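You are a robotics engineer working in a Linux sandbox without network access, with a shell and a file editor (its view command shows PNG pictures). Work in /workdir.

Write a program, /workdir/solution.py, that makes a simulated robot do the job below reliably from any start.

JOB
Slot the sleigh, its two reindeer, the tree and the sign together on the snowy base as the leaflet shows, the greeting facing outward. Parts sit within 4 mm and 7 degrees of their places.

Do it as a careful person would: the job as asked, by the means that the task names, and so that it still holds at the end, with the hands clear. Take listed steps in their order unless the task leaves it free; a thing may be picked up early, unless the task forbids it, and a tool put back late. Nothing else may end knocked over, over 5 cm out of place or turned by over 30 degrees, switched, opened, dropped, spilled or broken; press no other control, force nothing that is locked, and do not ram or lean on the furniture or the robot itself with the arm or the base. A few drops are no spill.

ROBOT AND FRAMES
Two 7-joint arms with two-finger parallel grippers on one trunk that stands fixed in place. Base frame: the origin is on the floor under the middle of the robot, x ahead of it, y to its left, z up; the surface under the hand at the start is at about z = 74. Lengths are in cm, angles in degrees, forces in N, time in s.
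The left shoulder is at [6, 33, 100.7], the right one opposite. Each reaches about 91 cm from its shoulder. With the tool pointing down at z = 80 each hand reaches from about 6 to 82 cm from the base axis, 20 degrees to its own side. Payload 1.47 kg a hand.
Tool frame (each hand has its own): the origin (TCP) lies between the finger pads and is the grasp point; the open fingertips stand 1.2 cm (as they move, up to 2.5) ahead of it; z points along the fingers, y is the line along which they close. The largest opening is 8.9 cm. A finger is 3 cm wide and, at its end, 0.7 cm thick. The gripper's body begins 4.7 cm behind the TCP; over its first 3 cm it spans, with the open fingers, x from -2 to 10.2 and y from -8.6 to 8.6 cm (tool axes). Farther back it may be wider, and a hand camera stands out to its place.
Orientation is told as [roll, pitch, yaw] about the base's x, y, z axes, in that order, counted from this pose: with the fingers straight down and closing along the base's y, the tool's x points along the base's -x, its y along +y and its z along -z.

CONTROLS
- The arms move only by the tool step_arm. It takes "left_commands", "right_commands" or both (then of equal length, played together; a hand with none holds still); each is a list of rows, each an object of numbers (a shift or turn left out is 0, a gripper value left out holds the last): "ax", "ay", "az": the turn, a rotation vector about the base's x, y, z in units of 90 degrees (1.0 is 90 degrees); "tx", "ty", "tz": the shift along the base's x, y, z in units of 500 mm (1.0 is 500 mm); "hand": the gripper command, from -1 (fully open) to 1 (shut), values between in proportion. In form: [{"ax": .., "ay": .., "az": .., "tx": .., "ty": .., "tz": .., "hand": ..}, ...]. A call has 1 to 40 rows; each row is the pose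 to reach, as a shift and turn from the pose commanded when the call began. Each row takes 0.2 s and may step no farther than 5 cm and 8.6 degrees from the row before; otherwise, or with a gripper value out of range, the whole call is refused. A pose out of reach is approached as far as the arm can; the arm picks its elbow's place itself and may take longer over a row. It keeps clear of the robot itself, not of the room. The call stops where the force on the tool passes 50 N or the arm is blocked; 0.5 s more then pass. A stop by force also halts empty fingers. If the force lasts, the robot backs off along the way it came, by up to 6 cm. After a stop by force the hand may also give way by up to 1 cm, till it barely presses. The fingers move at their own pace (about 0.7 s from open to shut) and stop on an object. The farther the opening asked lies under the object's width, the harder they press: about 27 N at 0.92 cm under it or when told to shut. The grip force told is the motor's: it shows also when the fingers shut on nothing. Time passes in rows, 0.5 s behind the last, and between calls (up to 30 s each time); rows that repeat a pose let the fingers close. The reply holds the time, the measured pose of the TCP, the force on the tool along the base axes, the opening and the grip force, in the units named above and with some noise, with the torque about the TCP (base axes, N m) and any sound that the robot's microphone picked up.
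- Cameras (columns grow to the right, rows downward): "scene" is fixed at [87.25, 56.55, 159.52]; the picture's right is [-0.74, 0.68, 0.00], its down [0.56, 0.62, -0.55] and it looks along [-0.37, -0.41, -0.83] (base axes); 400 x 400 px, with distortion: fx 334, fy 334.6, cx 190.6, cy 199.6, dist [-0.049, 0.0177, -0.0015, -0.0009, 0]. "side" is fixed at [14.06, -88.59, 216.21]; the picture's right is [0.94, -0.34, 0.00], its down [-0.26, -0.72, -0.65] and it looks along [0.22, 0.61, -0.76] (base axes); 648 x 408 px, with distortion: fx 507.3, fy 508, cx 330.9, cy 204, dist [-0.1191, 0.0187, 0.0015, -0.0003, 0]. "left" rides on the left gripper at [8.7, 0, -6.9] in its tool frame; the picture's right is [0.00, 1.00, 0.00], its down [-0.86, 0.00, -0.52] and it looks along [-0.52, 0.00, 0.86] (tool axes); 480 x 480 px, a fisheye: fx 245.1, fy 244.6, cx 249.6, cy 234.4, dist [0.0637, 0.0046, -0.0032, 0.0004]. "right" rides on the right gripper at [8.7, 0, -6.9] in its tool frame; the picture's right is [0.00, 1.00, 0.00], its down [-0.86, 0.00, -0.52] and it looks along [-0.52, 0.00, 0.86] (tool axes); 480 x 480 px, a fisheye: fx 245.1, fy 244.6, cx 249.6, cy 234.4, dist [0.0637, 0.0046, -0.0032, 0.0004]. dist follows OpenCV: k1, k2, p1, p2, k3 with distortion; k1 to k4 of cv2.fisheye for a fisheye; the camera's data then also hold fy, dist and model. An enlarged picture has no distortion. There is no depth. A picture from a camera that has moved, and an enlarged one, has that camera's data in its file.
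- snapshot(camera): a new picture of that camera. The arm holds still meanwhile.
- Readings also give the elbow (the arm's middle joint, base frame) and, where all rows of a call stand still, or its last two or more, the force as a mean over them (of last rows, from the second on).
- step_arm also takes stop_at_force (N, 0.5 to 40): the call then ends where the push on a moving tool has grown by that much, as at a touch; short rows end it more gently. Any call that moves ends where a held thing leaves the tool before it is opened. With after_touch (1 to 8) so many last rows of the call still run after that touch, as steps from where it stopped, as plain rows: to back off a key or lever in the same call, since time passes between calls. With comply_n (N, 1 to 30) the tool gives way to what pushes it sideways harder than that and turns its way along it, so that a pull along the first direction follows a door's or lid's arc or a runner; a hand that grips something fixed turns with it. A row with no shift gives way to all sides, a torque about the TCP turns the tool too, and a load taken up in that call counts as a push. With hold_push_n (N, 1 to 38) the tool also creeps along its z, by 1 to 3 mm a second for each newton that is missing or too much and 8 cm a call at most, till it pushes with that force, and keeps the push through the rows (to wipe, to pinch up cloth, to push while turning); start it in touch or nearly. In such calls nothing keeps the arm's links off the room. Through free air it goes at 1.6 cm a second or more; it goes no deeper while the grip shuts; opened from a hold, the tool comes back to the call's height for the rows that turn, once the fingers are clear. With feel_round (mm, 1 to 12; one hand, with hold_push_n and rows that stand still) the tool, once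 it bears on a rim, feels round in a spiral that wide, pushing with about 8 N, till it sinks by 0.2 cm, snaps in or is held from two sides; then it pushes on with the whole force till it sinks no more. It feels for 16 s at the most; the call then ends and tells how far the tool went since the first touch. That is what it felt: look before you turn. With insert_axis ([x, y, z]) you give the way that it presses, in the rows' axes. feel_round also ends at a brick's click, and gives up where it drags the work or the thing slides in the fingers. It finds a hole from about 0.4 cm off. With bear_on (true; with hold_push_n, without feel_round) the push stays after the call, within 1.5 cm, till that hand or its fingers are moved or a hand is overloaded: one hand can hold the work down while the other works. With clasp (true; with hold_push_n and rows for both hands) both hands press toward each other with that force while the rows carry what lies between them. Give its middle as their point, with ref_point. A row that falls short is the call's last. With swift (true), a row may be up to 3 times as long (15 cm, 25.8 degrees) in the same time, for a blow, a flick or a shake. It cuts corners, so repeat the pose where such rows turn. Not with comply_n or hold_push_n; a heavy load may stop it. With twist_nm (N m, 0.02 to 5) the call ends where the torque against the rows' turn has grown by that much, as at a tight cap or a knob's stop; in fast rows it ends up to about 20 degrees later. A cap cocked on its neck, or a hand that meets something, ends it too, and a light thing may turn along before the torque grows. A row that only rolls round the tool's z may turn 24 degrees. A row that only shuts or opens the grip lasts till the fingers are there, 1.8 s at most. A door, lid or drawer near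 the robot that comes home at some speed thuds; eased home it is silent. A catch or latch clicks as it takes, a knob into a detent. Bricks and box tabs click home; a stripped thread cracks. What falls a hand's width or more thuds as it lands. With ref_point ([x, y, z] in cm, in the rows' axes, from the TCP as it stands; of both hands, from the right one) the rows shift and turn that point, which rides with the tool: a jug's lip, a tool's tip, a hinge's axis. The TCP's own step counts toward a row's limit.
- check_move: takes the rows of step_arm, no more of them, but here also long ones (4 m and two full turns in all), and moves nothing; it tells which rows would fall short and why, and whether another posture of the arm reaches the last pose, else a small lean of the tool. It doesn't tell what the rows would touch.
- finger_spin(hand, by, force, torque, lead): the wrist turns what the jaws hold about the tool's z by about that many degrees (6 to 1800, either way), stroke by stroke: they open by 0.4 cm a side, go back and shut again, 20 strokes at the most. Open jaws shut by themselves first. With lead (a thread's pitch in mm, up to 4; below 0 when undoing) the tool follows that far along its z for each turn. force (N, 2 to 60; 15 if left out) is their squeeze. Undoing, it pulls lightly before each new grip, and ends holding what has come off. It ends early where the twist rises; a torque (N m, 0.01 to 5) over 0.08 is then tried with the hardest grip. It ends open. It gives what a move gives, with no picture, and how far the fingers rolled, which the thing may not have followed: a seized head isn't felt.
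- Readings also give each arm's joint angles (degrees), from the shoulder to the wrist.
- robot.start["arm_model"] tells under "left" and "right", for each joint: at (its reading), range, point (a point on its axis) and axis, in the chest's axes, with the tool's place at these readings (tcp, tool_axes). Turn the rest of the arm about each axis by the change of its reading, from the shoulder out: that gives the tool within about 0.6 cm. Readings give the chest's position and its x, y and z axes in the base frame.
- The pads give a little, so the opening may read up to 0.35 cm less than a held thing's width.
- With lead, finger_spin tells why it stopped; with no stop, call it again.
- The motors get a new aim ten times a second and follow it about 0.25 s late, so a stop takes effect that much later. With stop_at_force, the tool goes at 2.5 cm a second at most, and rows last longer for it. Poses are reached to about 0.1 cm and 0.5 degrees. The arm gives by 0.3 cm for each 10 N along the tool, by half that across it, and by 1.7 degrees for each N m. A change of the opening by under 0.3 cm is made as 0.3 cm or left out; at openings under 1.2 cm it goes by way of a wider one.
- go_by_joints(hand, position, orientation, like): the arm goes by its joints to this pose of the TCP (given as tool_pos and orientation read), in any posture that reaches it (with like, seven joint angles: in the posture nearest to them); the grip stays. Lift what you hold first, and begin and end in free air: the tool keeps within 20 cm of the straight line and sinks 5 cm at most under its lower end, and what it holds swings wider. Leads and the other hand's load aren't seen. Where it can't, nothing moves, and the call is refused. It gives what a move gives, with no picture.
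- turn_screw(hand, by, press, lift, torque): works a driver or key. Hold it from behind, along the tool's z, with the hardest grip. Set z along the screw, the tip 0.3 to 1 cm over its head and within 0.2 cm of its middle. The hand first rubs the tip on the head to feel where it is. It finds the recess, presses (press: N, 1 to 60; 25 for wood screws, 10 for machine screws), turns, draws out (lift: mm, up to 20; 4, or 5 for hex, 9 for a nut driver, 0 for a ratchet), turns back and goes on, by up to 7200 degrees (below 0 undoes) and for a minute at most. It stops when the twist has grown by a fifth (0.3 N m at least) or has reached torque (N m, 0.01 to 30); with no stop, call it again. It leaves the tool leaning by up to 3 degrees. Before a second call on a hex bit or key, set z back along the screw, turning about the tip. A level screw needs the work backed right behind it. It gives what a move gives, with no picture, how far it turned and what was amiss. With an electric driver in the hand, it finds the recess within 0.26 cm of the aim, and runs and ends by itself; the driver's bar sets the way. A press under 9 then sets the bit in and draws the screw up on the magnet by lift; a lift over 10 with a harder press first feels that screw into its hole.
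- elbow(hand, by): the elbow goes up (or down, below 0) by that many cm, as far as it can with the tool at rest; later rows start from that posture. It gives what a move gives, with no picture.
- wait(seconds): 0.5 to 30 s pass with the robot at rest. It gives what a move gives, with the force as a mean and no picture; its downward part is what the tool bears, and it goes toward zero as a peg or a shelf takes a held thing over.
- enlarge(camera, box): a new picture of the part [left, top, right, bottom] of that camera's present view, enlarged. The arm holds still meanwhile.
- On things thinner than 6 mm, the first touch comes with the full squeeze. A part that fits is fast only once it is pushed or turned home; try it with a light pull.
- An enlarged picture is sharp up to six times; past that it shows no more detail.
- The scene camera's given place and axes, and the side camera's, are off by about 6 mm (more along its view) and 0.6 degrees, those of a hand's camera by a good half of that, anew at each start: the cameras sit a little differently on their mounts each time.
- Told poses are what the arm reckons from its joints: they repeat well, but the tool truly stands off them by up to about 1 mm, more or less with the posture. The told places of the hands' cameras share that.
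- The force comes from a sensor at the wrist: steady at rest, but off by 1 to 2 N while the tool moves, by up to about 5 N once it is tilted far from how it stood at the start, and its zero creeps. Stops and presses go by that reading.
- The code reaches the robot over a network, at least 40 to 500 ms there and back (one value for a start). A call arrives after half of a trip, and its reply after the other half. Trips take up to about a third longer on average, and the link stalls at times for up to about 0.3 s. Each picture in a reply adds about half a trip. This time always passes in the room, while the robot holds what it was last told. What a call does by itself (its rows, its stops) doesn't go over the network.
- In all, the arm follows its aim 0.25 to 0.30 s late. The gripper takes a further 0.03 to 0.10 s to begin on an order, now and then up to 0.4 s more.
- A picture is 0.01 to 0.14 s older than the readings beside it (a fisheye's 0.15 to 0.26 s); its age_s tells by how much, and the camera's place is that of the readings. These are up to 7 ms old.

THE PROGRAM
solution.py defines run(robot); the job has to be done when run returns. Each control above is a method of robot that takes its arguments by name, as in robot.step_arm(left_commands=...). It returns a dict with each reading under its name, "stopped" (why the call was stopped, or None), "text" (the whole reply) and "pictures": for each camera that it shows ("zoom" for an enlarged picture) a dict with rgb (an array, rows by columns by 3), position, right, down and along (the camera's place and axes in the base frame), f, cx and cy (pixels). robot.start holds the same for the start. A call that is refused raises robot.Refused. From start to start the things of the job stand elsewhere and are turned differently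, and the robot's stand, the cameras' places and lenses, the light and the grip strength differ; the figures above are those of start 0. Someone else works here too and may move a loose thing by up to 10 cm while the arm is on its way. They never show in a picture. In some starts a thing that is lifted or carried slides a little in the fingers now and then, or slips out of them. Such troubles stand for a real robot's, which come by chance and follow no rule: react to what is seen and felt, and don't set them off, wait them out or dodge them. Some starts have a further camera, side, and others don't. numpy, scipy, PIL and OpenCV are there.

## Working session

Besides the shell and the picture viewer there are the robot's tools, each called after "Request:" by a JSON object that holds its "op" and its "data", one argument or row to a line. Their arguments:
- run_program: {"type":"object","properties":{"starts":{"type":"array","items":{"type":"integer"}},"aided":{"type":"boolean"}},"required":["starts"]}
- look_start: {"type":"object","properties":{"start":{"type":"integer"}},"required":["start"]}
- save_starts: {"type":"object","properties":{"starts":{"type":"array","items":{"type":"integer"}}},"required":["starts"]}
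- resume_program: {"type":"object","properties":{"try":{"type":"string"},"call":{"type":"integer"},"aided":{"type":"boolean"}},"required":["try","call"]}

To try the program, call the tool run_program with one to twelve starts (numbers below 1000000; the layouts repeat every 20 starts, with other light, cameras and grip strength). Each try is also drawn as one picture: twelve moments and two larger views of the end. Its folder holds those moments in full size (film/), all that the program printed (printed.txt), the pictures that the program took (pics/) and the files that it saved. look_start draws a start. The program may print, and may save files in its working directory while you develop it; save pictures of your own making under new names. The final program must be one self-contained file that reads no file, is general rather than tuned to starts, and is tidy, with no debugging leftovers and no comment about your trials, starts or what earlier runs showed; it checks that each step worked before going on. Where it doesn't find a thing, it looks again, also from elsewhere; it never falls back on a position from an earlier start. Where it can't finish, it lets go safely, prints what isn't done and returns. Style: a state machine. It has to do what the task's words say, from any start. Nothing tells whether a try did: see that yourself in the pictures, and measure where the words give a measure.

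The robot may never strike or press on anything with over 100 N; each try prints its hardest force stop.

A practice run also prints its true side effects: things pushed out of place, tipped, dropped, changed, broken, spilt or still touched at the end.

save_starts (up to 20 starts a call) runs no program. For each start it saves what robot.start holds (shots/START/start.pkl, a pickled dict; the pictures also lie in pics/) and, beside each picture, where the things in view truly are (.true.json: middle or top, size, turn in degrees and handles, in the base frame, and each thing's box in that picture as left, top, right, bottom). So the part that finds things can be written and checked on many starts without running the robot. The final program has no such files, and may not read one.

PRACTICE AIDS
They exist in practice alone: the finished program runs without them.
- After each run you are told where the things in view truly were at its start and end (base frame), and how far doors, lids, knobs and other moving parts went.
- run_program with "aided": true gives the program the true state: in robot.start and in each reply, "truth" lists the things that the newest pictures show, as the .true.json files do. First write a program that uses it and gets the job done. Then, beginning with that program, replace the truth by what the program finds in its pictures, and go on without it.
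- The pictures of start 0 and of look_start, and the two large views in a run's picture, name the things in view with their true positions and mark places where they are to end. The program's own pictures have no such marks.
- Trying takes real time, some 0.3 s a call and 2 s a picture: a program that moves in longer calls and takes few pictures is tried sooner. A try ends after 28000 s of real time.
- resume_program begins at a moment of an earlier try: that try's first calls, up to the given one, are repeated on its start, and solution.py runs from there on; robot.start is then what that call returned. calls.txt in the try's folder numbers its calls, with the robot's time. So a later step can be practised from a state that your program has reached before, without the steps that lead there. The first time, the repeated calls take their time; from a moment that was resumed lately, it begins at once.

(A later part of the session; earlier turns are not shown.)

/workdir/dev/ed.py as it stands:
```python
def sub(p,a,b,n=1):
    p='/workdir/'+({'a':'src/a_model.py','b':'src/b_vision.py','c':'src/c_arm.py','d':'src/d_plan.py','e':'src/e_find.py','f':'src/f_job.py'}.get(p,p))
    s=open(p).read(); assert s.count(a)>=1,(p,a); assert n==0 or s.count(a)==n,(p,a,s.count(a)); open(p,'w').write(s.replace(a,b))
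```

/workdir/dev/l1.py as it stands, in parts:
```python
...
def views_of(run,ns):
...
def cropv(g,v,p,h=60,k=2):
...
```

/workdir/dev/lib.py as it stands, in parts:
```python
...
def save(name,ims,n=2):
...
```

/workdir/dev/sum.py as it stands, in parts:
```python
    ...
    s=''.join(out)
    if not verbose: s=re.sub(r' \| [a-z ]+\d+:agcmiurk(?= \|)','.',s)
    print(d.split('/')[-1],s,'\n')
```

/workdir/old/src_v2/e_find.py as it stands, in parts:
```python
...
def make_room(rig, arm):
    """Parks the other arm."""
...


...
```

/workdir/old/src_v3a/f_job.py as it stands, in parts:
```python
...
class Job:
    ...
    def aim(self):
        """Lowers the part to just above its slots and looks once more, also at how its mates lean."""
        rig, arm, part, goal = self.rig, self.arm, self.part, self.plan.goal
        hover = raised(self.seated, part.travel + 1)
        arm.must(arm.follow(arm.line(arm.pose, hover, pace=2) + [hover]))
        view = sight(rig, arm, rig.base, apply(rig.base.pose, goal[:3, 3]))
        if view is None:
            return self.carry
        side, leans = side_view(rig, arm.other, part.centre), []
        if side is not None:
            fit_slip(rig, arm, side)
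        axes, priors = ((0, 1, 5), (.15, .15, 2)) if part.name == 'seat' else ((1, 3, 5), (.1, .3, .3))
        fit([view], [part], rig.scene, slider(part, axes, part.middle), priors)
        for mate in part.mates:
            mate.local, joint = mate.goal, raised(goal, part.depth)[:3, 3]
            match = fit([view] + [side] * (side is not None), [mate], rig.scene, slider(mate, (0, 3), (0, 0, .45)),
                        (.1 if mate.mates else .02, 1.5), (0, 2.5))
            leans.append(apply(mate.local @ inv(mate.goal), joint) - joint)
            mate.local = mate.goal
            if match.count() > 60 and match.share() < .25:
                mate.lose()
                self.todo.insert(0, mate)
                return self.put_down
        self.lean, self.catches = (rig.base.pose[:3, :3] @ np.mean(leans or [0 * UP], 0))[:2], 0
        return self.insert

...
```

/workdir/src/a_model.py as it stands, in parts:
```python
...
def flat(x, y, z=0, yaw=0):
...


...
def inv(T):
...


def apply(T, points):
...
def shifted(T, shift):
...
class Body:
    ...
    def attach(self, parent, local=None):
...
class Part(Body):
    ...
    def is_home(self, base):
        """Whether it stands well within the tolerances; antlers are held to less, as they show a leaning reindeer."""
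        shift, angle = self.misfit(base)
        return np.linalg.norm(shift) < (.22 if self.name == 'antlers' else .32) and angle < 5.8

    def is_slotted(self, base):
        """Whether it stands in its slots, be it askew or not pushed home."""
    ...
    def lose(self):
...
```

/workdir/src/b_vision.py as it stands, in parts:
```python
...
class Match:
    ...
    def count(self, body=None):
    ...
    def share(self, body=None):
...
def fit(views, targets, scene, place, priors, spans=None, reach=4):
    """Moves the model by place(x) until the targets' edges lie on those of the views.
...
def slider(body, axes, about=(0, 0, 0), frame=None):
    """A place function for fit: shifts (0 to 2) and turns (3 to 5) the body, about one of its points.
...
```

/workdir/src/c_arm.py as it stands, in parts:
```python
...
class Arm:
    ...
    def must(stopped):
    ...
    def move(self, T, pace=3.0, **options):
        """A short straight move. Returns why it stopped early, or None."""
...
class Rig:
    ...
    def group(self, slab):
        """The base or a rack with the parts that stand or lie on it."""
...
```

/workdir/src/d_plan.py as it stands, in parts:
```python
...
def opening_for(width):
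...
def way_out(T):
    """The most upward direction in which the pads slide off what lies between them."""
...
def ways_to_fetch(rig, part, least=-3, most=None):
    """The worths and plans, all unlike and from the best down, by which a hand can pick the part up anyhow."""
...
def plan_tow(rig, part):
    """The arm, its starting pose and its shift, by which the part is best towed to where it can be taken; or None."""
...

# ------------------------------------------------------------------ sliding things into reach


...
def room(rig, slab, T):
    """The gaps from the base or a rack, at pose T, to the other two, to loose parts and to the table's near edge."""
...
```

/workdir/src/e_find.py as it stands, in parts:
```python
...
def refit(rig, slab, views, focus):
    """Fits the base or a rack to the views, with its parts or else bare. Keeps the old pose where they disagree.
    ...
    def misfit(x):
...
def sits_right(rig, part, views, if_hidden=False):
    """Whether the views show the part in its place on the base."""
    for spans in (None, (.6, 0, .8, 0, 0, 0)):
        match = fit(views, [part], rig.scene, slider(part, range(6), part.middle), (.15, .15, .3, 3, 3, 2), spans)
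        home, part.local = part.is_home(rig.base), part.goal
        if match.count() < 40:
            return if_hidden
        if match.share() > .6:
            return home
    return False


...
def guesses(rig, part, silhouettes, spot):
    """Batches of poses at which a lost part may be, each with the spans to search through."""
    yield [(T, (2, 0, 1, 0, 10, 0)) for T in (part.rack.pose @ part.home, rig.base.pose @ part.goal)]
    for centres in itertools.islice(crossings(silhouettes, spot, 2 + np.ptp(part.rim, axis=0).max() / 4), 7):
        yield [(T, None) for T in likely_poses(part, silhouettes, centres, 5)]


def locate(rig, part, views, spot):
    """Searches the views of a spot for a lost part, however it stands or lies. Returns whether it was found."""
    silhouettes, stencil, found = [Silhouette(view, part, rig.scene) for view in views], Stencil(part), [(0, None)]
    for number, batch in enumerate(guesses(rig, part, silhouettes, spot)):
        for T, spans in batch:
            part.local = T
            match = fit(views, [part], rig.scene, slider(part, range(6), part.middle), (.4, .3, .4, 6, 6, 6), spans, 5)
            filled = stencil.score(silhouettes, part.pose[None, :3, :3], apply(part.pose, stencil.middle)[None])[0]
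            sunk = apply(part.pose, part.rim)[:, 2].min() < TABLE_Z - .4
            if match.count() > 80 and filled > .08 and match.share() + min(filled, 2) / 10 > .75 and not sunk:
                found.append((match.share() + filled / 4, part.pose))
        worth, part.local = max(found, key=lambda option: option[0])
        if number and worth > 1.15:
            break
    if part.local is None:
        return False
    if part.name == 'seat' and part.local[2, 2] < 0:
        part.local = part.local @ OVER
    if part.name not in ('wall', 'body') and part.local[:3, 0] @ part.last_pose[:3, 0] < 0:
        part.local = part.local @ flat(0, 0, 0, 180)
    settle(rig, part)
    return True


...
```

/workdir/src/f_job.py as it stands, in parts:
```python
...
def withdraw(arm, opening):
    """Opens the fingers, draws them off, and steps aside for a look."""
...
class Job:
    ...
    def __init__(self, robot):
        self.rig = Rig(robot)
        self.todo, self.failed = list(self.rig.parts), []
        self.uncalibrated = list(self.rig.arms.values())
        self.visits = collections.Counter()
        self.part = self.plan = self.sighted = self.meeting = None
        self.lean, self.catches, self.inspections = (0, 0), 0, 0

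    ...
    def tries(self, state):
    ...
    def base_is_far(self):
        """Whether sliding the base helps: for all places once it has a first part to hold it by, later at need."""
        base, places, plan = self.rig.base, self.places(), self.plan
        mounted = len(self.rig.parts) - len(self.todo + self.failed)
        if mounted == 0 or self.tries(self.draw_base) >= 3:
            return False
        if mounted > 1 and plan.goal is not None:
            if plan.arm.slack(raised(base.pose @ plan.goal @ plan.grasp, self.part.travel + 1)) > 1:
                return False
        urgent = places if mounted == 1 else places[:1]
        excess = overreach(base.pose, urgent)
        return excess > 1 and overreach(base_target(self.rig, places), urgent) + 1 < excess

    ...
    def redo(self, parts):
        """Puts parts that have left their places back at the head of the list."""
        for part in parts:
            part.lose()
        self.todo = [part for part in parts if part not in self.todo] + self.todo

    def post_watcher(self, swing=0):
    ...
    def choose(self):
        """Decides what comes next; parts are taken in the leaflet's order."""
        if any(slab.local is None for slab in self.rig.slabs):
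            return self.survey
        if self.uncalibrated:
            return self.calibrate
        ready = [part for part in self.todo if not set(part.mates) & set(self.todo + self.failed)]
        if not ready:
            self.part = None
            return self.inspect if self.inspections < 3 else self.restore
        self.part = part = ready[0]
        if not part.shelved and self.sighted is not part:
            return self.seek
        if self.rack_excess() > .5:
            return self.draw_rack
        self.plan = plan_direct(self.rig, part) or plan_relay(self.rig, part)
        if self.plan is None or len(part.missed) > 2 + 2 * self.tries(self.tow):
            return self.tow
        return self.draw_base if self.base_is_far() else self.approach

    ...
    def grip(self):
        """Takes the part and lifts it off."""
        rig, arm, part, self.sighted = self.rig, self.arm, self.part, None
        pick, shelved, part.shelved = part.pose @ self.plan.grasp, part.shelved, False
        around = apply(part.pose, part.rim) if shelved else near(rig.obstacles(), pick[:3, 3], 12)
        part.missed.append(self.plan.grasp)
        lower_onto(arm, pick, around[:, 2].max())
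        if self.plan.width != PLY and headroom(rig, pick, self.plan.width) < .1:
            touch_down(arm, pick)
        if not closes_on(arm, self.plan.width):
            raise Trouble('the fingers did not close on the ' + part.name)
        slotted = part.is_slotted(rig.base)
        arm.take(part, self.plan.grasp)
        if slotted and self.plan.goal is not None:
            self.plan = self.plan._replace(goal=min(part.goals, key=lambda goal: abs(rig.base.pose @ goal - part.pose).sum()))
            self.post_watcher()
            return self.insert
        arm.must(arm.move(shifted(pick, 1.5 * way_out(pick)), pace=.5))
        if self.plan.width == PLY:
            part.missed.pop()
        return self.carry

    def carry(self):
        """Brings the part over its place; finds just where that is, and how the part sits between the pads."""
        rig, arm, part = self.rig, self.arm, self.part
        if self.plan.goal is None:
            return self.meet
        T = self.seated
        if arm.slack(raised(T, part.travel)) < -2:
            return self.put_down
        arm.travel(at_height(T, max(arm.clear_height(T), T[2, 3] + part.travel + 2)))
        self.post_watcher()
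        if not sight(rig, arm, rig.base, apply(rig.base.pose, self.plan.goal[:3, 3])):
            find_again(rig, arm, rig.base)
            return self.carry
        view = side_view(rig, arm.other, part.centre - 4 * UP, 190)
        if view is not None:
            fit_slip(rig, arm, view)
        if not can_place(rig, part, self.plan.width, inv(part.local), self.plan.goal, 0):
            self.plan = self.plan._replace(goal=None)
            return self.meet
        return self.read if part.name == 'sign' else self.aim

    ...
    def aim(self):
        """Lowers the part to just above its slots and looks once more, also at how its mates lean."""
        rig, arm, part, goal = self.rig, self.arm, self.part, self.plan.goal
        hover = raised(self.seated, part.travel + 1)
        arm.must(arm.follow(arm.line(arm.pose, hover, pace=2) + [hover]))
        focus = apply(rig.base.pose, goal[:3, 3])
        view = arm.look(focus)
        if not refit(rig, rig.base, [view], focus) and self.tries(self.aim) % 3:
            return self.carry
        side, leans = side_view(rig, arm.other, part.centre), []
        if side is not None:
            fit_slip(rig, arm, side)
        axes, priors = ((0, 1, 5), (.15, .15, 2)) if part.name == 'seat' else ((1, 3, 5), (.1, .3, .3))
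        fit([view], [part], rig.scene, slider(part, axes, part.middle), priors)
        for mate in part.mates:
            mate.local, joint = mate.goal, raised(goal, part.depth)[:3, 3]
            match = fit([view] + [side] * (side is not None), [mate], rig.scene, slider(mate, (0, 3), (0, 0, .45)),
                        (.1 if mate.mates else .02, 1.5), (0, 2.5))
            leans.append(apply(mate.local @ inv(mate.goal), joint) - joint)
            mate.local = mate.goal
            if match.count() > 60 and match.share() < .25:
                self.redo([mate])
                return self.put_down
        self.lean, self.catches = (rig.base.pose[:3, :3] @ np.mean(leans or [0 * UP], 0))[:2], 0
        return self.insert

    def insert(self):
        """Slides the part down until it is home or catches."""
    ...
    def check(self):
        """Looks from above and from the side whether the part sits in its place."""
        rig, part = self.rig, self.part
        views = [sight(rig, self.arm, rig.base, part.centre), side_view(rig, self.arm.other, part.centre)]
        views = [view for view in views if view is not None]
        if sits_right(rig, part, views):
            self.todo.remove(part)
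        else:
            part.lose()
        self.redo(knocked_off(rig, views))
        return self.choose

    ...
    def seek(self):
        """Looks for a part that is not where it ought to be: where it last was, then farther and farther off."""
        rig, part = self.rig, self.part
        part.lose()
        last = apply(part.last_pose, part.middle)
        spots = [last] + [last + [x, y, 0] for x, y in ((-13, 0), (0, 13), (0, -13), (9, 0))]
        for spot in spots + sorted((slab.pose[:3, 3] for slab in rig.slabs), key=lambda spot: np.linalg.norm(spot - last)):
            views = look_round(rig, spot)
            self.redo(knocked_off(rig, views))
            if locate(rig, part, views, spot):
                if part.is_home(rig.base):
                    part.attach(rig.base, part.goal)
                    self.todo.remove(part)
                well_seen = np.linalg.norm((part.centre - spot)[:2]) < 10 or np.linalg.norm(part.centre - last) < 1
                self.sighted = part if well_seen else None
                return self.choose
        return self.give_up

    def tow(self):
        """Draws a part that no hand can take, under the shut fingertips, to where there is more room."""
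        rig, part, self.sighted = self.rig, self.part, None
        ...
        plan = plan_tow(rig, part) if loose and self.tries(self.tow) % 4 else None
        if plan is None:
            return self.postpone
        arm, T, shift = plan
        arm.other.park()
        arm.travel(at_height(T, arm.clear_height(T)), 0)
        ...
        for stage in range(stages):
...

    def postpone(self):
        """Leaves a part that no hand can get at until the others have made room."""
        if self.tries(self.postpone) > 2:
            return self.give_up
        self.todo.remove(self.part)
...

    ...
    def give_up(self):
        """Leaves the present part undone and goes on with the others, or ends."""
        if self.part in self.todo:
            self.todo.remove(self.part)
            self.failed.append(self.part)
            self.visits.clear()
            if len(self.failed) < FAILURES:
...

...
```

```bash
cd /workdir; cat dev/d5.py; cat dev/lib.py; cat dev/l1.py | head -40; cat dev/mkstate.py; cat dev/h_x.py; python dev/sum.py 025_start48 025_start50 | sed -e 's/([^)]*s[01]\.[0-9]*)//g' -e 's/<TROUBLE the [a-z ]* slipped out>/DROP/g' -e 's/agcmiurk/OK/g' -e 's/agc meet  hand_over cmiurk/RELAY/g' | fold -w 230
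```

```text
from l1 import *
g,vs=views_of('024_start53',range(277,281)); p=g.parts[13]; p.last_pose=np.eye(4); p.parent=p.local=None
refit(g,g.base,vs,np.array([31.8,15.3,76]))
print(locate(g,p,vs,np.array([31.8,15.3,76])),p.centre,inv(g.base.pose)@p.pose,g.base.pose,g.edge)
print([(q.name,q.parent and q.parent.name) for q in g.parts if q.local is None or q.parent is not g.base])
H=list(itertools.islice(towing_poses(g,p),8)); print(len(H),[(round(c,1),a.side) for c,a,T in H])
for c,a,T in H[:3]:
    print([free_run(g,p,T,flat(0,0,0,h)[:3,0]) for h in range(0,360,15)])
print(len(list(itertools.islice(ways_to_fetch(g,p),3))))
save('s.png',[cropv(g,v,p,100,2) for v in vs],4)
import sys,glob,pickle,json,time,os
import numpy as np
np.set_printoptions(precision=3,suppress=True,linewidth=200)
for _f in sorted(glob.glob('/workdir/src/[a-z]_*.py')): exec(compile(open(_f).read(),_f,'exec'))
def load(pat): return [pickle.load(open(f,'rb')) for f in sorted(glob.glob(pat))]
def toolT(r,h):
    T=np.eye(4); T[:3,:3]=Rotation.from_euler('xyz',r[h+'_orientation'],degrees=True).as_matrix(); T=T@DOWN; T[:3,3]=r[h+'_tool_pos']; return T
class FakeArm:
    def __init__(s,six=np.zeros(6)): s.mount_error=twist(np.array(six,float))
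CAL0={'left':FakeArm([-0.231,-0.424,-0.075,0.19,-0.791,-0.135]),'right':FakeArm([-0.254,0.194,0.498,-0.026,-0.208,0.221])}
def handbody(r,h):
    b=Body(h+' hand',hand_solids(r[h+'_width']),2); b.local=toolT(r,h); return b
def mkview(p,arms=CAL0,r=None):
    r=r or p['read']; h=min(('left','right'),key=lambda h:np.linalg.norm((toolT(r,h)@CAMERA_MOUNT)[:3,3]-p['position']))
    v=View(p,arms[h],toolT(r,h),[handbody(r,k) for k in('left','right')]); v.rgb=p['rgb']; v.side=h; return v
def overlay(v,targets,scene,k=2,gamma=.8):
    im=cv2.resize(((v.rgb/255.)**gamma*255).astype(np.uint8),None,fx=k,fy=k,interpolation=cv2.INTER_CUBIC)
    e=Edges(v,targets,scene)
    if len(e):
        o,f=e.measure(3)
        for p,a,b in zip(e.pixels,o,f):
            cv2.circle(im,tuple(np.rint(((p+.5)*k-.5)*16).astype(int)),12,(0,255,0) if b and abs(a)<.7 else (255,255,0) if b and abs(a)<1.5 else (255,0,0),-1,cv2.LINE_AA,4)
    return im
def save(name,ims,n=2):
    ims=list(ims)
    while len(ims)%n: ims.append(ims[0]*0)
    cv2.imwrite('/workdir/tmp/'+name,np.vstack([np.hstack(ims[i:i+n]) for i in range(0,len(ims),n)])[...,::-1])
def world():
    base=make_base(); racks={s:make_rack(s) for s in('left','right')}
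    parts=[Part(k,racks[r],a,b,c) for k,r,a,b,c in LEAFLET]; return base,racks,parts

class Rb:
    class Refused(Exception): pass
    start=pickle.load(open('/workdir/shots/0/start.pkl','rb'))
def rundir(run): return glob.glob(f'/workdir/runs/{run}')[0] if '_' in str(run) else glob.glob(f'/workdir/runs/{int(run):03d}_*')[0]
def rec(run,n,g=None):
    r=pickle.load(open(f'{rundir(run)}/v{n:03d}.pkl','rb')); fresh=g is None; g=g or Rig(Rb())
    for s,(T,w,M) in r['arms'].items():
        a=g.arms[s]; a.width=w; a.body=Body('hand',hand_solids(round(float(np.clip(w,0,8.88)),1)),2); a.body.local=T
        if fresh: a.mount_error=M
    if fresh:
        names={'base':g.base,'left rack':g.racks['left'],'right rack':g.racks['right'],None:None,**g.arms}
        for b,(par,L) in zip((g.base,*g.racks.values(),*g.parts),r['bodies']):
            b.parent,b.local=names[par],L
            if par in g.arms: g.arms[par].held=b
        for b,G in zip(g.parts,r.get('goals',[])): b.goal=G
        for b in g.parts: b.shelved=b.parent is b.rack and abs(b.local-b.home)[:3,:3].max()<1e-6
        g.edge=r.get('edge',25); g.far=r.get('far',73)
    p=dict(r['pic']); p['rgb']=cv2.imdecode(p['png'],1); v=g.arms[r['side']].view(p); v.rgb=p['rgb']; v.rec=r
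    return g,v

def layout(n):
    """a Job whose slabs stand as in shots/n"""
    class R(Rb): start=pickle.load(open(f'/workdir/shots/{n}/start.pkl','rb'))
    j=Job(R()); g=j.rig; th=json.load(open(f'/workdir/shots/{n}/pics/000_scene.true.json'))['things']
    get=lambda k:[t for t in th if k in t['name']][0]
    b=get('snowy'); g.base.local=flat(*b['centre'][:2],75.6,b['yaw'])
    for side,key,ix in (('left','backrest',5),('right','sleigh seat',4)):
        t=get(key); p=g.parts[ix]; T=flat(0,0,0,t['yaw']); c=apply(T@p.home,p.middle)
        g.racks[side].local=flat(t['centre'][0]-c[0],t['centre'][1]-c[1],75.3,t['yaw'])
    g.edge=21; g.far=g.base.far_end; return j,g
from lib import *
def views_of(run,ns):
    g,v=rec(run,ns[0]); vs=[v]+[rec(run,n,g)[1] for n in ns[1:]]; return g,vs
def truth_near(v,p):
    c=[t for t in v.rec['truth'] or [] if p.name.rstrip('s') in t['name']]
    m=apply(p.pose,p.middle); return min(c,key=lambda t:np.linalg.norm(t['centre']-m)) if c else None
def cropv(g,v,p,h=60,k=2):
    c=v.pixels(apply(p.pose,p.middle)); im=overlay(v,[p],g.scene,k); x,y=(np.clip(c,h,480-h)*k).astype(int); return im[y-h*k:y+h*k,x-h*k:x+h*k]
if __name__=='__main__':
  ims=[]
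  for run,n in (('012_start10',92),('012_start20',38),('012_start32',32),('012_start32',58),('012_start34',77),('012_start10',77)):
    g,vs=views_of(run,range(n,n+4)); p=g.parts[vs[0].rec['part']]; t=time.time()
    sil=[Silhouette(v,p,g.scene) for v in vs]; t1=time.time(); L=likely_poses(p,sil,6); print(run,p.name,len(crossings(sil)),'%.1f %.1f'%(t1-t,time.time()-t1))
    res=[]
    for sc,T in L:
        p.attach(None,T); m=fit(vs,[p],g.scene,slider(p,range(6),p.middle),(.3,.3,.3,6,6,6),reach=5)
        print('   %.2f'%sc,m.x,'share %.2f'%m.share(),m.count(),apply(p.pose,p.middle),'tilt %.0f'%np.degrees(np.arccos(abs(p.pose[2,:3]@p.normal))),'up',p.pose[:3,2].round(2),'low %.2f'%apply(p.pose,p.rim)[:,2].min()); res.append((m.share()+sc/4,p.pose))
    p.attach(None,max(res,key=lambda r:r[0])[1]); t=truth_near(vs[-1],p); print('   true',t and (t['centre'],t['tilt'],t['foot_top_z']))
    ims+=[cropv(g,v,p,50) for v in vs]
  save('s.png',ims,8)
import sys,pickle,base64
run,call=sys.argv[1],int(sys.argv[2]); S=pickle.load(open(f'/workdir/runs/{run}/states.pkl','rb'))
name=sys.argv[3] if len(sys.argv)>3 else 'choose'
open('/workdir/dev/h_state.py','w').write('''import base64
_STATE = pickle.loads(base64.b64decode(%r)); _S['cap'] = 3000; _S['calls'] = %d
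def resumed(robot):
    robot.start.setdefault('pictures', {})
    for s in ('left', 'right'):
        if s not in robot.start['pictures']: robot.start['pictures'][s] = robot.snapshot(camera=s)['pictures'][s]
    if 'left_tool_pos' not in robot.start: robot.start.update({k: v for k, v in robot.wait(seconds=.5).items() if k != 'pictures'})
    j = Job(robot); g = j.rig; d = _STATE; _S['job'] = j; j.uncalibrated = []
    names = {'base': g.base, 'left rack': g.racks['left'], 'right rack': g.racks['right'], None: None, **g.arms}
    for b, (par, L) in zip(g.slabs + g.parts, d['bodies']):
        b.parent, b.local = names[par], L
        if par in g.arms: g.arms[par].held = b
    for s, x in zip(g.slabs, d['drawn']): s.drawn = x
    g.edge = d['edge']; g.far = d.get('far', 73)
    for p, (goal, shelved, last) in zip(g.parts, d['parts']):
        p.goal, p.shelved, p.last_pose = goal, shelved, last
        if p.parent is g.base and abs(p.local - goal).max() < 1e-9: p.local = goal
    for s, (m, w, aim) in d['mounts'].items(): g.arms[s].mount_error, g.arms[s].held_width, g.arms[s].aim = m, w, aim
    P = lambda k: None if k is None else g.parts[k]; pl = lambda p: p and Plan(g.arms[p[0]], *p[1:])
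    j.todo, j.part, j.sighted, j.plan, j.meeting = [P(k) for k in d['todo']], P(d['part']), P(d['sighted']), pl(d['plan']), pl(d['meeting'])
    return j
def go_on(j, state):
    j.stretch = state; Job.run(j)
''' % (base64.b64encode(pickle.dumps(S[call,name])), call))
def tow(j, way, length, mode, force, spin=0):
    rig, part = j.rig, j.part; arm = rig.arms['right']; c = part.centre
    top = apply(part.pose, part.surface); heading = np.degrees(np.arctan2(way[1], way[0]))
    T = arm.leaned(tool_at(c + 5 * UP, heading + 180 + spin)); tips = apply(T, hand_points(0))
    spot = top[np.linalg.norm(top - top.mean(0), axis=1).argmin()]
    T = shifted(T, np.r_[spot[:2], top[:, 2].max()] - tips[tips[:, 2] < tips[:, 2].min() + .1].mean(0))
    arm.travel(at_height(T, arm.clear_height(T)), 0)
    arm.follow(arm.line(arm.pose, raised(T, 1.5), pace=2.5), stop_at_force=8); arm.follow(descent(T, 1.5), stop_at_force=4); touch_down(arm, T)
    T = at_height(T, arm.pose[2, 3]); log('TOUCH', arm.pose[:3, 3], tilt_of(T))
    if mode == 'hold':
        arm.follow([T, T] + arm.line(T, shifted(T, length * way), pace=.5), hold_push_n=force)
    else:
        T = raised(T, -.03 * force); arm.follow([T, T] + [shifted(T, d * way) for d in np.arange(.5, length + .1, .5)], stop_at_force=15)
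    arm.move(raised(arm.pose, 2)); j.seek()
    log('RESULT', mode, force, 'asked', length * way, 'moved', part.centre - c)
def run(robot):
    j = resumed(robot); X, Y = np.eye(3)[:2]
    for way, length, mode, force, spin in ((-X, 3, 'pos', 4, 0), (X, 2, 'hold', 4, 180), (-X, 3, 'hold', 4, 0), (Y, 3, 'pos', 8, -90), (-Y, 3, 'pos', 3, 0)):
        try: tow(j, way, length, mode, force, spin)
        except Exception: log('CRASH', traceback.format_exc()); j.recover(); j.seek()
025_start48  | : stretch  survey  calibrate  calibrate . | wall1: draw_base  | wall0:u lift cmiurk | wall1:agcmiuFiurk. | beare3:agcDROP seek {[51.88 14.52 74.15] slope 0 on None}{right w 6.60 relay tilt 0} tow  seek {[53.75 13.94
 74.15] slope 0 on None}{right w 6.60 relay tilt 0}RELAY | seat4:agcDROP seek {[48.91 -9.6 75.08] slope 19 on None}{left w 4.60 relay tilt 23} tow  seek {[49.27 -9.94 75.05] slope 18 on None}{left w 5.60 direct tilt 18}agcmiuFiurk
. | dashb6:agcDROP seek {[59.61 29.32 77.32] slope 89 on left rack}{left w 0.30 relay tilt 36}agc meet  hand_over  back_away  meet  hand_over DROP seek {[57.09 10.1 74.15] slope 0 on None}{left w 6.60 relay tilt 0} tow  seek {[57.
8 12.24 74.15] slope 0 on None}{left w 6.60 relay tilt 0}RELAY | leg7:agcmiuFiurk... | body11:agcDROP seek {[ 48.83 -14.12 74.15] slope 0 on None} seek {[ 48.85 -14.08 74.15] slope 0 on None}{left w 2.43 relay tilt 0}RELAY. | antl
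e13:agcDROP seek {[34.41 4.94 77.78] slope 74 on base} tow  postpone . | short15:agcDROP seek {[58.98 -9.95 75.73] slope 0 on base}{right w 6.37 relay tilt 0} tow  seek {[ 55.99 -11.89 75.18] slope 13 on None}{left w 6.37 relay ti
lt 13}RELAY | tall 16:agcmiuFiurk. | sign18:agcDROP seek {[56.28 20.03 75.43] slope 17 on None}{left w 2.90 relay tilt 7} tow  seek {[56.51 19.13 75.3 ] slope 20 on None}{left w 2.90 relay tilt 15}agc meet  hand_over c read miurk 
| antle13: seek [antle -0.02 -0.22 0.17 -3.7 0.4 -1.6 s0.36][antle 0.16 -0.32 0.24 0.1 1.5 -2.0 s0.44]{[28.96 3.33 84.07] slope 83 on base} | antle14: seek {[34.37 4.95 77.68] slope 70 on base} tow  postpone  | antle13: seek {[28.
95 3.36 84.07] slope 83 on base}{right w 0.30 direct tilt 6}OK | antle14: seek {[34.33 4.92 77.69] slope 68 on base} tow  postpone  seek {[34.32 4.9 77.69] slope 68 on base} tow  postpone  give_up  recover  | : inspect  restore  f
inish  

025_start50  | : stretch  survey  calibrate  calibrate .. | beare2:agcDROP seek {[55.79 13.4 78.85] slope 90 on base}.. | backr5:agcmiuFiurk | dashb6:agcDROP seek {[50.63 28.07 74.15] slope 0 on None}{left w 6.60 relay tilt 0}agc 
meet  hand_over cmiuFiuiuFiurk | leg7:OK | leg8:OK | leg9:OK | leg10:OK.. | antle13:agcDROP seek {[43.92 -0.53 77.43] slope 72 on base}{right w 0.30 direct tilt 35}OK | antle14:agcDROP seek {[63.79 -5.62 76.18] slope 89 on None}{r
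ight w 0.30 relay tilt 19}agc meet  hand_over  back_away  meet  hand_over  back_away  put_down  seek {[ 37.79 -15.25 76.16] slope 89 on None}{left w 0.30 relay tilt 19}agc meet  hand_over  back_away  meet  hand_over  back_away  pu
t_down  seek [wall 0.03 0.22 0.15 0.4 0.1 -0.9 s0.91][wall -0.07 0.21 0.18 0.2 0.2 -0.8 s0.87][backr -0.31 -0.11 0.10 -0.4 -0.7 0.6 s0.85]{[41.78 25.05 76.22] slope 89 on None} | backr5: seek {[58.43 14.9 81.99] slope 90 on base} 
| antle14: seek {[41.8 25.07 76.28] slope 89 on None}{right w 0.30 relay tilt 21}RELAY | short15:agcDROP seek {[68.75 40.38 76.28] slope 0 on left rack}{left w 6.37 relay tilt 0} draw_base  | dashb6:u{side 0.52}rk[body 0.26 0.01 0
.13 -0.4 3.7 0.4 s0.89] | short15: seek {[68.76 40.39 76.26] slope 0 on left rack}{left w 6.37 relay tilt 0}RELAY | tall 16:agcDROP seek {[61.35 12.73 80.63] slope 89 on base}{left w 0.30 direct tilt 0}agcmiuFiurk. | sign18:agcDRO
P seek {[48.33 10.88 75.02] slope 36 on None} tow  seek {[43.97 16.58 74.15] slope 0 on None}{left w 2.90 relay tilt 0}agc meet  hand_over  back_away  meet  put_down  seek {[50.45 24.98 74.15] slope 0 on None}{left w 2.90 relay ti
lt 0}agc meet  hand_over c read miurk | : inspect [body 0.22 -0.03 0.04 0.1 3.7 0.3 s0.88][body 0.23 -0.05 0.03 -0.6 3.8 0.0 s0.86][antle -0.03 -0.47 -0.12 6.0 0.2 -0.3 s0.92][antle -0.04 -0.45 -0.10 6.3 -0.4 0.3 s0.90] | antle13:
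 seek {[ 35.09 -11.3 83.98] slope 82 on base}{right w 0.30 direct tilt 7}agcmiuFiuFiuFiuF lift cmiuFiuFiuFiuF lift cmiuFiuFiurk[antle 0.02 -0.05 -0.00 3.5 -1.0 0.0 s0.13][antle -0.41 0.10 -0.62 2.7 -5.9 0.3 s0.24][leg -0.07 -0.19 
-0.25 1.4 -1.2 -0.0 s0.27][leg -0.15 -0.21 0.68 2.2 -3.4 -0.8 s0.38][body 0.02 -0.02 0.23 -0.7 2.9 -0.3 s0.19][body -0.15 -0.14 0.69 -0.6 -0.3 -0.7 s0.18] | leg8: seek {[34.07 -4.63 77.8 ] slope 69 on base}{left w 0.30 direct tilt
 20}ag<TROUBLE stopped in row 4 (left hand): the force on th> recover  seek {[31.7 -6.16 76.22] slope 13 on base}{left w 3.04 relay tilt 6}agc meet  hand_over  back_away  meet  hand_over  back_away  put_down  seek {[48.56 22.37 75
.25] slope 25 on None}{left w 3.04 relay tilt 25}ag<TROUBLE the fingers did not close on the leg> recover  seek {[48.05 21.86 75.56] slope 52 on None} seek {[48.03 21.85 75.62] slope 52 on None} seek {[48.01 21.86 75.66] slope 52 
on None} seek {[48.04 21.85 75.6 ] slope 52 on None} seek {[48.07 21.85 75.57] slope 52 on None} seek {[48.06 21.84 75.58] slope 52 on None} seek {[48.06 21.84 75.6 ] slope 52 on None} seek {[48.05 21.85 75.59] slope 52 on None} s
eek {[48.06 21.85 75.58] slope 52 on None} seek {[48.07 21.85 75.58] slope 52 on None} seek {[48.06 21.84 75.57] slope 52 on None} seek {[48.05 21.84 75.6 ] slope 52 on None} seek {[48.04 21.84 75.6 ] slope 52 on None} seek {[48.0
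5 21.84 75.6 ] slope 52 on None} give_up  recover  | antle14: seek  give_up  recover  | : inspect  restore  finish  
```

```bash
cd /workdir; cp -r src old/src_v5a; cat > tmp/e1.py <<'Q'
import sys; sys.path.insert(0,'/workdir/dev')
from ed import sub
sub('a','''        """Whether it stands well within the tolerances; antlers are held to less, as they show a leaning reindeer."""
        shift, angle = self.misfit(base)
        return np.linalg.norm(shift) < (.22 if self.name == 'antlers' else .32) and angle < 5.8
''','''        """Whether it stands well within the tolerances; a reindeer, which can tip onto its nose, is held to less."""
        shift, angle = self.misfit(base)
        return np.linalg.norm(shift) < {'body': .17, 'antlers': .25}.get(self.name, .32) and angle < 5.8
''')
sub('e','''    """Whether the views show the part in its place on the base."""
    for spans in (None, (.6, 0, .8, 0, 0, 0)):
        match = fit(views, [part], rig.scene, slider(part, range(6), part.middle), (.15, .15, .3, 3, 3, 2), spans)
        home, part.local = part.is_home(rig.base), part.goal
        if match.count() < 40:
            return if_hidden
        if match.share() > .6:
            return home
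    return False
''','''    """Whether the views show the part in its place on the base. If not, it is left as they show it, or else lost."""
    for spans in (None, (.6, 0, .8, 0, 0, 0)):
        match = fit(views, [part], rig.scene, slider(part, range(6), part.middle), (.15, .15, .3, 3, 3, 2), spans)
        hidden, agrees = match.count() < 40, match.share() > .6
        if agrees and not hidden and not part.is_home(rig.base):
            return False
        part.local = part.goal
        if hidden or agrees:
            return if_hidden or not hidden
    part.lose()
    return False
''')
sub('e','''    yield [(T, (2, 0, 1, 0, 10, 0)) for T in (part.rack.pose @ part.home, rig.base.pose @ part.goal)]
''','''    yield [(T, (2, 0, 1, 0, 10, 0)) for T in (part.rack.pose @ part.home, rig.base.pose @ part.goal, part.last_pose)]
''')
sub('e','''                found.append((match.share() + filled / 4, part.pose))
''','''                unmoved = np.linalg.norm(part.centre - apply(part.last_pose, part.middle)) < 1.5
                found.append((match.share() + filled / 4 + .12 * unmoved, part.pose))
''')
sub('f','''        for part in parts:
            part.lose()
        self.todo =''','''        self.todo =''')
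sub('f','''                self.redo([mate])
''','''                mate.lose()
                self.redo([mate])
''')
sub('f','''            self.todo.remove(part)
        else:
            part.lose()
''','''            self.todo.remove(part)
''')
sub('f','''            if locate(rig, part, views, spot):
                if part.is_home(rig.base):
''','''            for lost in sorted(self.todo, key=lambda other: other is not part):
                if lost.local is None:
                    locate(rig, lost, views, spot)
            if part.local is not None:
                if part.is_home(rig.base) and part not in self.aside:
''')
sub('f','''        part.lose()
        withdraw(arm, opening_for(min(arm.width, 7.8)))
''','''        part.attach(None)
        self.aside = [other for other in self.aside if other is not part]
        withdraw(arm, opening_for(min(arm.width, 7.8)))
''')
sub('f','''        self.todo, self.failed = list(self.rig.parts), []
''','''        self.todo, self.failed, self.aside = list(self.rig.parts), [], []
''')
sub('f','''        ready = [part for part in self.todo if not''','''        ready = self.aside or [part for part in self.todo if not''')
sub('f','''        if mounted == 0 or self.tries(self.draw_base) >= 3:''','''        if mounted == 0 or self.aside or self.tries(self.draw_base) >= 3:''')
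sub('f','''        if slotted and self.plan.goal is not None:
''','''        if slotted and self.plan.goal is not None and part not in self.aside:
''')
sub('f','''        arm.must(arm.move(shifted(pick, 1.5 * way_out(pick)), pace=.5))
''','''        arm.must(arm.move(shifted(pick, (1.5 + slotted * part.travel) * way_out(pick)), pace=.5))
''')
sub('f','''        if self.plan.goal is None:
            return self.meet
        T = self.seated
''','''        if part in self.aside:
            return self.put_down
        if self.plan.goal is None:
            return self.meet
        T = self.seated
''')
sub('f','''        if plan is None:
            return self.postpone
        arm, T, shift = plan
''','''        if plan is None:
            return self.make_room if part.parent is rig.base or self.tries(self.postpone) else self.postpone
        arm, T, shift = plan
''')
sub('f','''    def postpone(self):
        """Leaves a part that no hand can get at until the others have made room."""
        if self.tries(self.postpone) > 2:
''','''    def make_room(self):
        """Has the parts that hem this one in laid aside, and then the part itself."""
        stack = in_the_way(self.rig, self.part) if len(self.aside) < 2 and self.tries(self.make_room) < 4 else []
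        if not stack:
            return self.postpone
        self.redo(stack[::-1])
        self.aside = stack + [self.part]
        return self.choose

    def postpone(self):
        """Leaves a part that no hand can get at until the others are out of the racks."""
        self.aside = []
        if self.tries(self.postpone) > 2:
''')
sub('f','''        if self.part in self.todo:
            self.todo.remove(self.part)
            self.failed.append(self.part)
''','''        self.aside = []
        if self.part in self.todo:
            self.todo.remove(self.part)
            self.failed.append(self.part)
''')
sub('d','''# ------------------------------------------------------------------ sliding things into reach
''','''# ------------------------------------------------------------------ making room round a part


def access(rig, part, without=()):
    """2 if a hand can pick the part up once these others are gone, 1 if it can only tow it, else 0."""
    places = {other: other.local for other in without}
    for other in without:
        other.local = None
    level = 2 if next(ways_to_fetch(rig, part), None) else int(plan_tow(rig, part) is not None)
    for other in without:
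        other.local = places[other]
    return level


def stack_on(rig, bottom):
    """A part together with all that is slotted onto it."""
    above = [part for part in rig.group(rig.base)[1:] if bottom in part.mates and part.is_slotted(rig.base)]
    return frozenset([bottom]).union(*(stack_on(rig, part) for part in above))


def in_the_way(rig, part):
    """The fewest parts, from the top down, whose removal lets a hand get at this one better; or an empty list."""
    tree, before = cKDTree(apply(part.pose, part.rim)[:, :2]), access(rig, part)
    gaps = {other: tree.query(apply(other.pose, other.rim)[:, :2])[0].min() for other in rig.parts
            if other is not part and other.local is not None}
    stacks = {stack_on(rig, one) | stack_on(rig, two) for one in gaps for two in gaps if max(gaps[one], gaps[two]) < 5}
    for stack in sorted(stacks, key=lambda stack: (len(stack), sum(map(gaps.get, stack))))[:30 * (before < 2)]:
        stack = sorted(stack, key=rig.parts.index, reverse=True)
        if len(stack) < 5 and access(rig, part, stack) > before and access(rig, stack[0]) == 2:
            return stack
    return []


# ------------------------------------------------------------------ sliding things into reach
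''')
Q
python tmp/e1.py; grep -n "antle" runs/025_start48/log.txt | head -0; grep -nE "SEEK|POSTPONE" runs/025_start48/log.txt | tail -12; grep -nE "fit locate" runs/025_start48/log.txt | awk '{print $4,$5,$6,$7,$8}' | uniq -c | tail -22
```

```text
1191:1662.5 SEEK ('short tree', 15) #610
1226:1756.4 SEEK ('short tree', 15) #632
1424:2021.0 SEEK ('sign', 18) #738
1454:2089.5 SEEK ('sign', 18) #756
1537:2185.3 SEEK ('antlers', 13) #800
1587:2213.3 SEEK ('antlers', 14) #810
1619:2258.7 POSTPONE ('antlers', 14) #819
1621:2258.7 SEEK ('antlers', 13) #819
1693:2378.8 SEEK ('antlers', 14) #849
1723:2405.2 POSTPONE ('antlers', 14) #859
1725:2405.2 SEEK ('antlers', 14) #859
1749:2457.8 POSTPONE ('antlers', 14) #868
      4 locate [49, 50, 51, 52]
      4 locate [53, 54, 55, 56]
      6 locate [69, 70, 71, 72]
      6 locate [73, 74, 75, 76]
     12 locate [94, 95, 96, 97]
      4 locate [106, 107, 108, 109]
      4 [110, 111, 112, 113] dashboard
      3 [159, 160, 161, 162] body
      3 [163, 164, 165, 166] body
     14 [187, 188, 189, 190] antlers
      5 [200, 201, 202, 203] short
      4 [204, 205, 206, 207] short
      5 [237, 238, 239, 240] sign
      4 [241, 242, 243, 244] sign
     35 [257, 258, 259, 260] antlers
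     17 [261, 262, 263, 264] antlers
     17 [265, 266, 267, 268] antlers
     14 [276, 277, 278, 279] antlers
      9 [280, 281, 282, 283] antlers
```

```bash
cd /workdir/dev; export PYTHONDONTWRITEBYTECODE=1 OMP_NUM_THREADS=1; sed -n 1537,1556p ../runs/025_start48/log.txt | cut -c1-200; cat > d6.py <<'Q'
from l1 import *
g,vs=views_of('025_start48',range(257,261)); p=g.parts[14]
for q in g.parts:
    if q.parent is g.base and abs(q.local-q.goal).max()<1e-9: q.local=q.goal
spot=np.array([34.4,4.9,76]); print(refit(g,g.base,vs,spot))
for q in g.parts[11:15]:
  if q.local is None: continue
  for spans in (None,(.6,0,.8,0,0,0),(.6,.5,.8,0,0,0)):
    m=fit(vs,[q],g.scene,slider(q,range(6),q.middle),(.15,.15,.3,3,3,2),spans); print(q.name,m.x,m.share(),m.count()); q.local=q.goal
save('s.png',[cropv(g,v,p,100,2) for v in vs],4)
Q
python d6.py
```

```text
2185.3 SEEK ('antlers', 13) #800
2193.1    right 27  [ 39.97 -32.38  97.55] tilt 0 j [-39 -32  34 140  19  68 -18] r-1 w 1.29 F [-0.1  0.4 -0.8]  
2197.4    right 17  [ 33.98 -49.99 101.01] tilt 0 j [-71 -36  32 137  19  76  40] r58 w 1.29 F [ 0.3  0.3 -1. ]  
2200.4    left 11  [34.71  5.56 93.24] tilt 0 j [  4 -14  38 135  10  57 100] r108 w 8.88 F [ 0.9  0.6 -0.6]  
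2204.8    left 15  [35.16  4.74 93.29] tilt 0 j [ 13 -11  30 133   6  57  29] r34 w 8.88 F [ 0.7  0.3 -0.6]  
2208.9    left 14  [34.53  4.05 93.24] tilt 0 j [ 21 -11  24 133   5  56 -38] r-34 w 8.88 F [ 0.7  0.7 -0.6]  
2213.3    left 15  [33.69  4.56 93.26] tilt 0 j [  29  -12   16  135    4   57 -112] r-108 w 8.88 F [ 0.9  0.5 -0.5]  
2213.3    fit refit [257, 258, 259, 260] base x [ 0.01 -0.1   0.01 -0.05] sp [0.   0.   0.01 0.02] share 0.81 3155 sup [0.71 0.85 0.79 0.89]
2213.3    fit knocked_off [257, 258, 259, 260] base x [-0.  0.] sp [0. 0.] share 0.81 3155 sup [0.71 0.84]
2213.3    fit sits_right [257, 258, 259, 260] antlers x [-0.02 -0.22  0.17 -3.71  0.38 -1.62] sp [0.01 0.01 0.02 0.39 0.45 0.43] share 0.36 863 sup [0.34 0.28 0.44 0.31 0.41 0.23]
2213.3    fit sits_right [257, 258, 259, 260] antlers x [ 0.16 -0.32  0.24  0.07  1.54 -2.04] sp [0.01 0.01 0.02 0.4  0.41 0.34] share 0.44 828 sup [0.52 0.34 0.53 0.32 0.5  0.27]
2213.3    fit locate [257, 258, 259, 260] antlers x [ 0.1  -0.17  0.01  3.67  3.59  1.19] sp [0.35 0.08 0.18 2.99 3.64 1.42] share 0.22 153 sup [0.21 0.21 0.29 0.13 0.15 0.18]
2213.3    fit locate [257, 258, 259, 260] antlers x [ 1.02  0.07 -0.78 -1.92 10.01 -3.2 ] sp [0.02 0.02 0.04 0.57 0.87 0.53] share 0.17 734 sup [0.18 0.18 0.16 0.19 0.16 0.23]
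2213.3    fit locate [257, 258, 259, 260] antlers x [ 0.04  0.13 -0.01 -8.05  0.27 -3.99] sp [0.01 0.01 0.02 0.37 0.52 0.27] share 0.74 799 sup [0.67 0.83 0.73 0.78 0.68 0.87]
2213.3    fit locate [257, 258, 259, 260] antlers x [-0.06 -0.1  -0.02  6.52  0.55 -2.35] sp [0.01 0.01 0.02 0.37 0.52 0.27] share 0.75 797 sup [0.68 0.83 0.74 0.79 0.69 0.87]
2213.3    fit locate [257, 258, 259, 260] antlers x [ -0.18  -0.17  -0.29  12.78   3.   -10.  ] sp [0.01 0.01 0.02 0.38 0.51 0.29] share 0.75 796 sup [0.69 0.84 0.74 0.79 0.69 0.87]
2213.3    fit locate [257, 258, 259, 260] antlers x [  0.15   0.5    0.25 -12.11   1.16 -10.26] sp [0.01 0.01 0.02 0.42 0.47 0.33] share 0.75 785 sup [0.67 0.84 0.75 0.82 0.69 0.87]
2213.3    fit locate [257, 258, 259, 260] antlers x [-0.01 -0.09 -0.07  6.34 -0.36  1.76] sp [0.01 0.01 0.01 0.27 0.29 0.14] share 0.78 813 sup [0.7  0.9  0.77 0.9  0.71 0.91]
2213.3    fit locate [257, 258, 259, 260] antlers x [-0.07  0.13  0.03 -7.43  1.1   0.86] sp [0.01 0.01 0.01 0.27 0.29 0.14] share 0.80 809 sup [0.71 0.91 0.8  0.9  0.73 0.92]
2213.3    fit locate [257, 258, 259, 260] antlers x [-0.11  0.1  -0.3   3.24 -8.52 -6.62] sp [0.01 0.01 0.01 0.27 0.29 0.14] share 0.79 820 sup [0.7  0.9  0.78 0.9  0.71 0.91]
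True
body [ 0.009 -0.007  0.003 -0.044 -0.692 -0.375] 0.9596069868995634 916
body [ 0.009 -0.007  0.003 -0.045 -0.693 -0.375] 0.9596069868995634 916
body [ 0.009 -0.007  0.003 -0.045 -0.693 -0.375] 0.9596069868995634 916
body [0.3   0.046 0.08  0.113 3.779 0.118] 0.8548972188633616 827
body [0.301 0.046 0.08  0.112 3.768 0.117] 0.8548972188633616 827
body [0.301 0.046 0.08  0.112 3.768 0.117] 0.8548972188633616 827
antlers [-0.012 -0.232  0.167 -3.498  0.144 -1.343] 0.3665893271461717 862
antlers [ 0.157 -0.323  0.25   0.166  1.544 -2.15 ] 0.4407185628742515 835
antlers [ 0.065 -0.542 -0.166  6.342 -0.352 -0.005] 0.7995079950799509 813
```

```bash
cd /workdir; sed -n '/^class Match/,/^class TableMap/p' src/b_vision.py | head -150
```

```text
class Match:
    """How a fit came out: its parameters, their uncertainty, and the share of edges that agree.

    support tells for each parameter that share among the edges which depend on it.
    """

    def __init__(self, x, spread, traces, place):
        self.x, self.spread = x, spread
        self.good, self.owners, self.support = np.zeros(0, bool), [], np.zeros(len(x))
        if traces:
            offsets, found = measure_all(traces, 3)
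            self.good = found & (abs(offsets) < 1.5)
            self.owners = [edges.targets[k] for edges in traces for k in edges.owner]
            weights = shift_slopes(traces, place, x) ** 2
            self.support = self.good @ weights / (weights.sum(0) + 1e-9)

    def hits(self, body):
        return self.good if body is None else self.good[[owner is body for owner in self.owners]]

    def count(self, body=None):
        return len(self.hits(body))

    def share(self, body=None):
        return self.hits(body).sum() / max(self.count(body), 1)


def measure_all(traces, reach):
    return [np.concatenate(column) for column in zip(*(edges.measure(reach) for edges in traces))]


def trace(views, targets, scene):
    return [edges for edges in (Edges(view, targets, scene) for view in views) if len(edges)]


def shift_slopes(traces, place, x):
    """Pixels by which each traced point moves across its edge, per unit of each parameter."""
    slopes = []
    for nudge in np.eye(len(x)):
        place(x + .01 * nudge)
        slopes.append(np.concatenate([edges.shifts() for edges in traces]) * 100)
    place(x)
    return np.array(slopes).T


def vote(traces, place, x, spans):
    """The parameters, within these spans of x, at which the most edges agree with the pictures."""
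    free = np.flatnonzero(spans)
    slopes, spans = shift_slopes(traces, place, x).T[free], np.array(spans, float)[free]
    extent = np.percentile(abs(slopes), 90, axis=1) * spans
    pitch = max(2., (np.prod(2 * extent + 2) / 6000) ** (1 / len(free)))
    reach = int(min(extent.sum() + 2, 120))
    response = np.vstack([edges.responses(reach) for edges in traces]).clip(0)
    response = cv2.dilate(response / (response + .05), np.ones((1, 2 * int(pitch / 2) + 1)))
    weights = (slopes ** 2 / ((slopes ** 2).sum(1, keepdims=True) + 1e-9)).sum(0)
    some = np.searchsorted(np.cumsum(weights), (np.arange(600) + .5) / 600 * weights.sum())
    axes = [np.linspace(-span, span, 2 * int(np.ceil(size / pitch)) + 1) for span, size in zip(spans, extent)]
    grid = np.array(list(itertools.product(*axes)))
    columns = np.rint(grid @ slopes[:, some] + reach).astype(int).clip(0, 2 * reach)
    score = response[some, columns].mean(1) - .02 * ((grid / spans) ** 2).mean(1)
    best = x.copy()
    best[free] += grid[score.argmax()]
    return best, int(pitch) + 3


def fit(views, targets, scene, place, priors, spans=None, reach=4):
    """Moves the model by place(x) until the targets' edges lie on those of the views.

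    priors are the parameters' expected sizes; spans, where given, are searched through first.
    """
    x, priors = np.zeros(len(priors)), np.array(priors, float)
    spread = priors
    place(x)
    traces = trace(views, targets, scene)
    if traces and spans is not None:
        x, reach = vote(traces, place, x, spans)
        place(x)
        traces = trace(views, targets, scene)
    for window in (reach, 3, 2):
        if not traces:
            break
        offsets, found = measure_all(traces, window)
        slopes, offsets = shift_slopes(traces, place, x)[found], offsets[found]
        step, errors, noise = 0, np.zeros(len(offsets)), .25 * window
        for _ in range(8):
            weights = .25 / (noise ** 2 + errors ** 2)
            normal = slopes.T * weights @ slopes + np.diag(priors ** -2)
            step = np.linalg.solve(normal, slopes.T @ (weights * offsets) - x / priors ** 2)
            errors = slopes @ step - offsets
        x, spread = x + step, np.sqrt(np.diag(np.linalg.inv(normal)))
        place(x)
        traces = trace(views, targets, scene)
    return Match(x, spread, traces, place)


def slider(body, axes, about=(0, 0, 0), frame=None):
    """A place function for fit: shifts (0 to 2) and turns (3 to 5) the body, about one of its points.

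    The axes are the body's own, or those of the given pose.
    """
    start, pivot = body.local.copy(), pose(about)
    if frame is not None:
        pivot[:3, :3] = body.pose[:3, :3].T @ frame[:3, :3]

    def place(x):
        six = np.zeros(6)
        six[list(axes)] = x
        body.local = start @ pivot @ twist(six) @ inv(pivot)
    return place


class TableMap:
```

```bash
cd /workdir/dev; export PYTHONDONTWRITEBYTECODE=1 OMP_NUM_THREADS=1; python - <<'Q'
from ed import sub
sub('e','(None, (.6, 0, .8, 0, 0, 0))','(None, (.6, .5, .8, 0, 0, 0))')
Q
cat > d7.py <<'Q'
from l1 import *
ims=[]
for run,n,k,spot in (('025_start48',187,13,[34.4,4.9,76]),('024_start53',277,13,[31.8,15.3,76])):
    g,vs=views_of(run,range(n,n+4)); p=g.parts[k]; p.last_pose=flat(*spot); p.parent=p.local=None; spot=np.array(spot)
    for q in g.parts:
        if q.parent is g.base and abs(q.local-q.goal).max()<1e-9: q.local=q.goal
    refit(g,g.base,vs,spot); t=time.time()
    print(locate(g,p,vs,spot),p.centre,apply(inv(g.base.pose),p.centre),'%.0f s'%(time.time()-t)); t=time.time()
    print('access',access(g,p),'%.0f s'%(time.time()-t)); t=time.time()
    S=in_the_way(g,p); print([(q.name,g.parts.index(q)) for q in S],'%.0f s'%(time.time()-t),access(g,p,S))
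    ims+=[cropv(g,v,p,90,2) for v in vs]
save('s.png',ims,4)
Q
python d7.py
```

```text
True [34.408  4.946 77.776] [12.984 -0.009  2.19 ] 15 s
access 0 7 s
[('body', 11), ('leg', 8)] 20 s 2
True [31.839 15.305 75.726] [15.83   0.333  0.15 ] 4 s
access 0 10 s
[('body', 11), ('leg', 8)] 57 s 1
```

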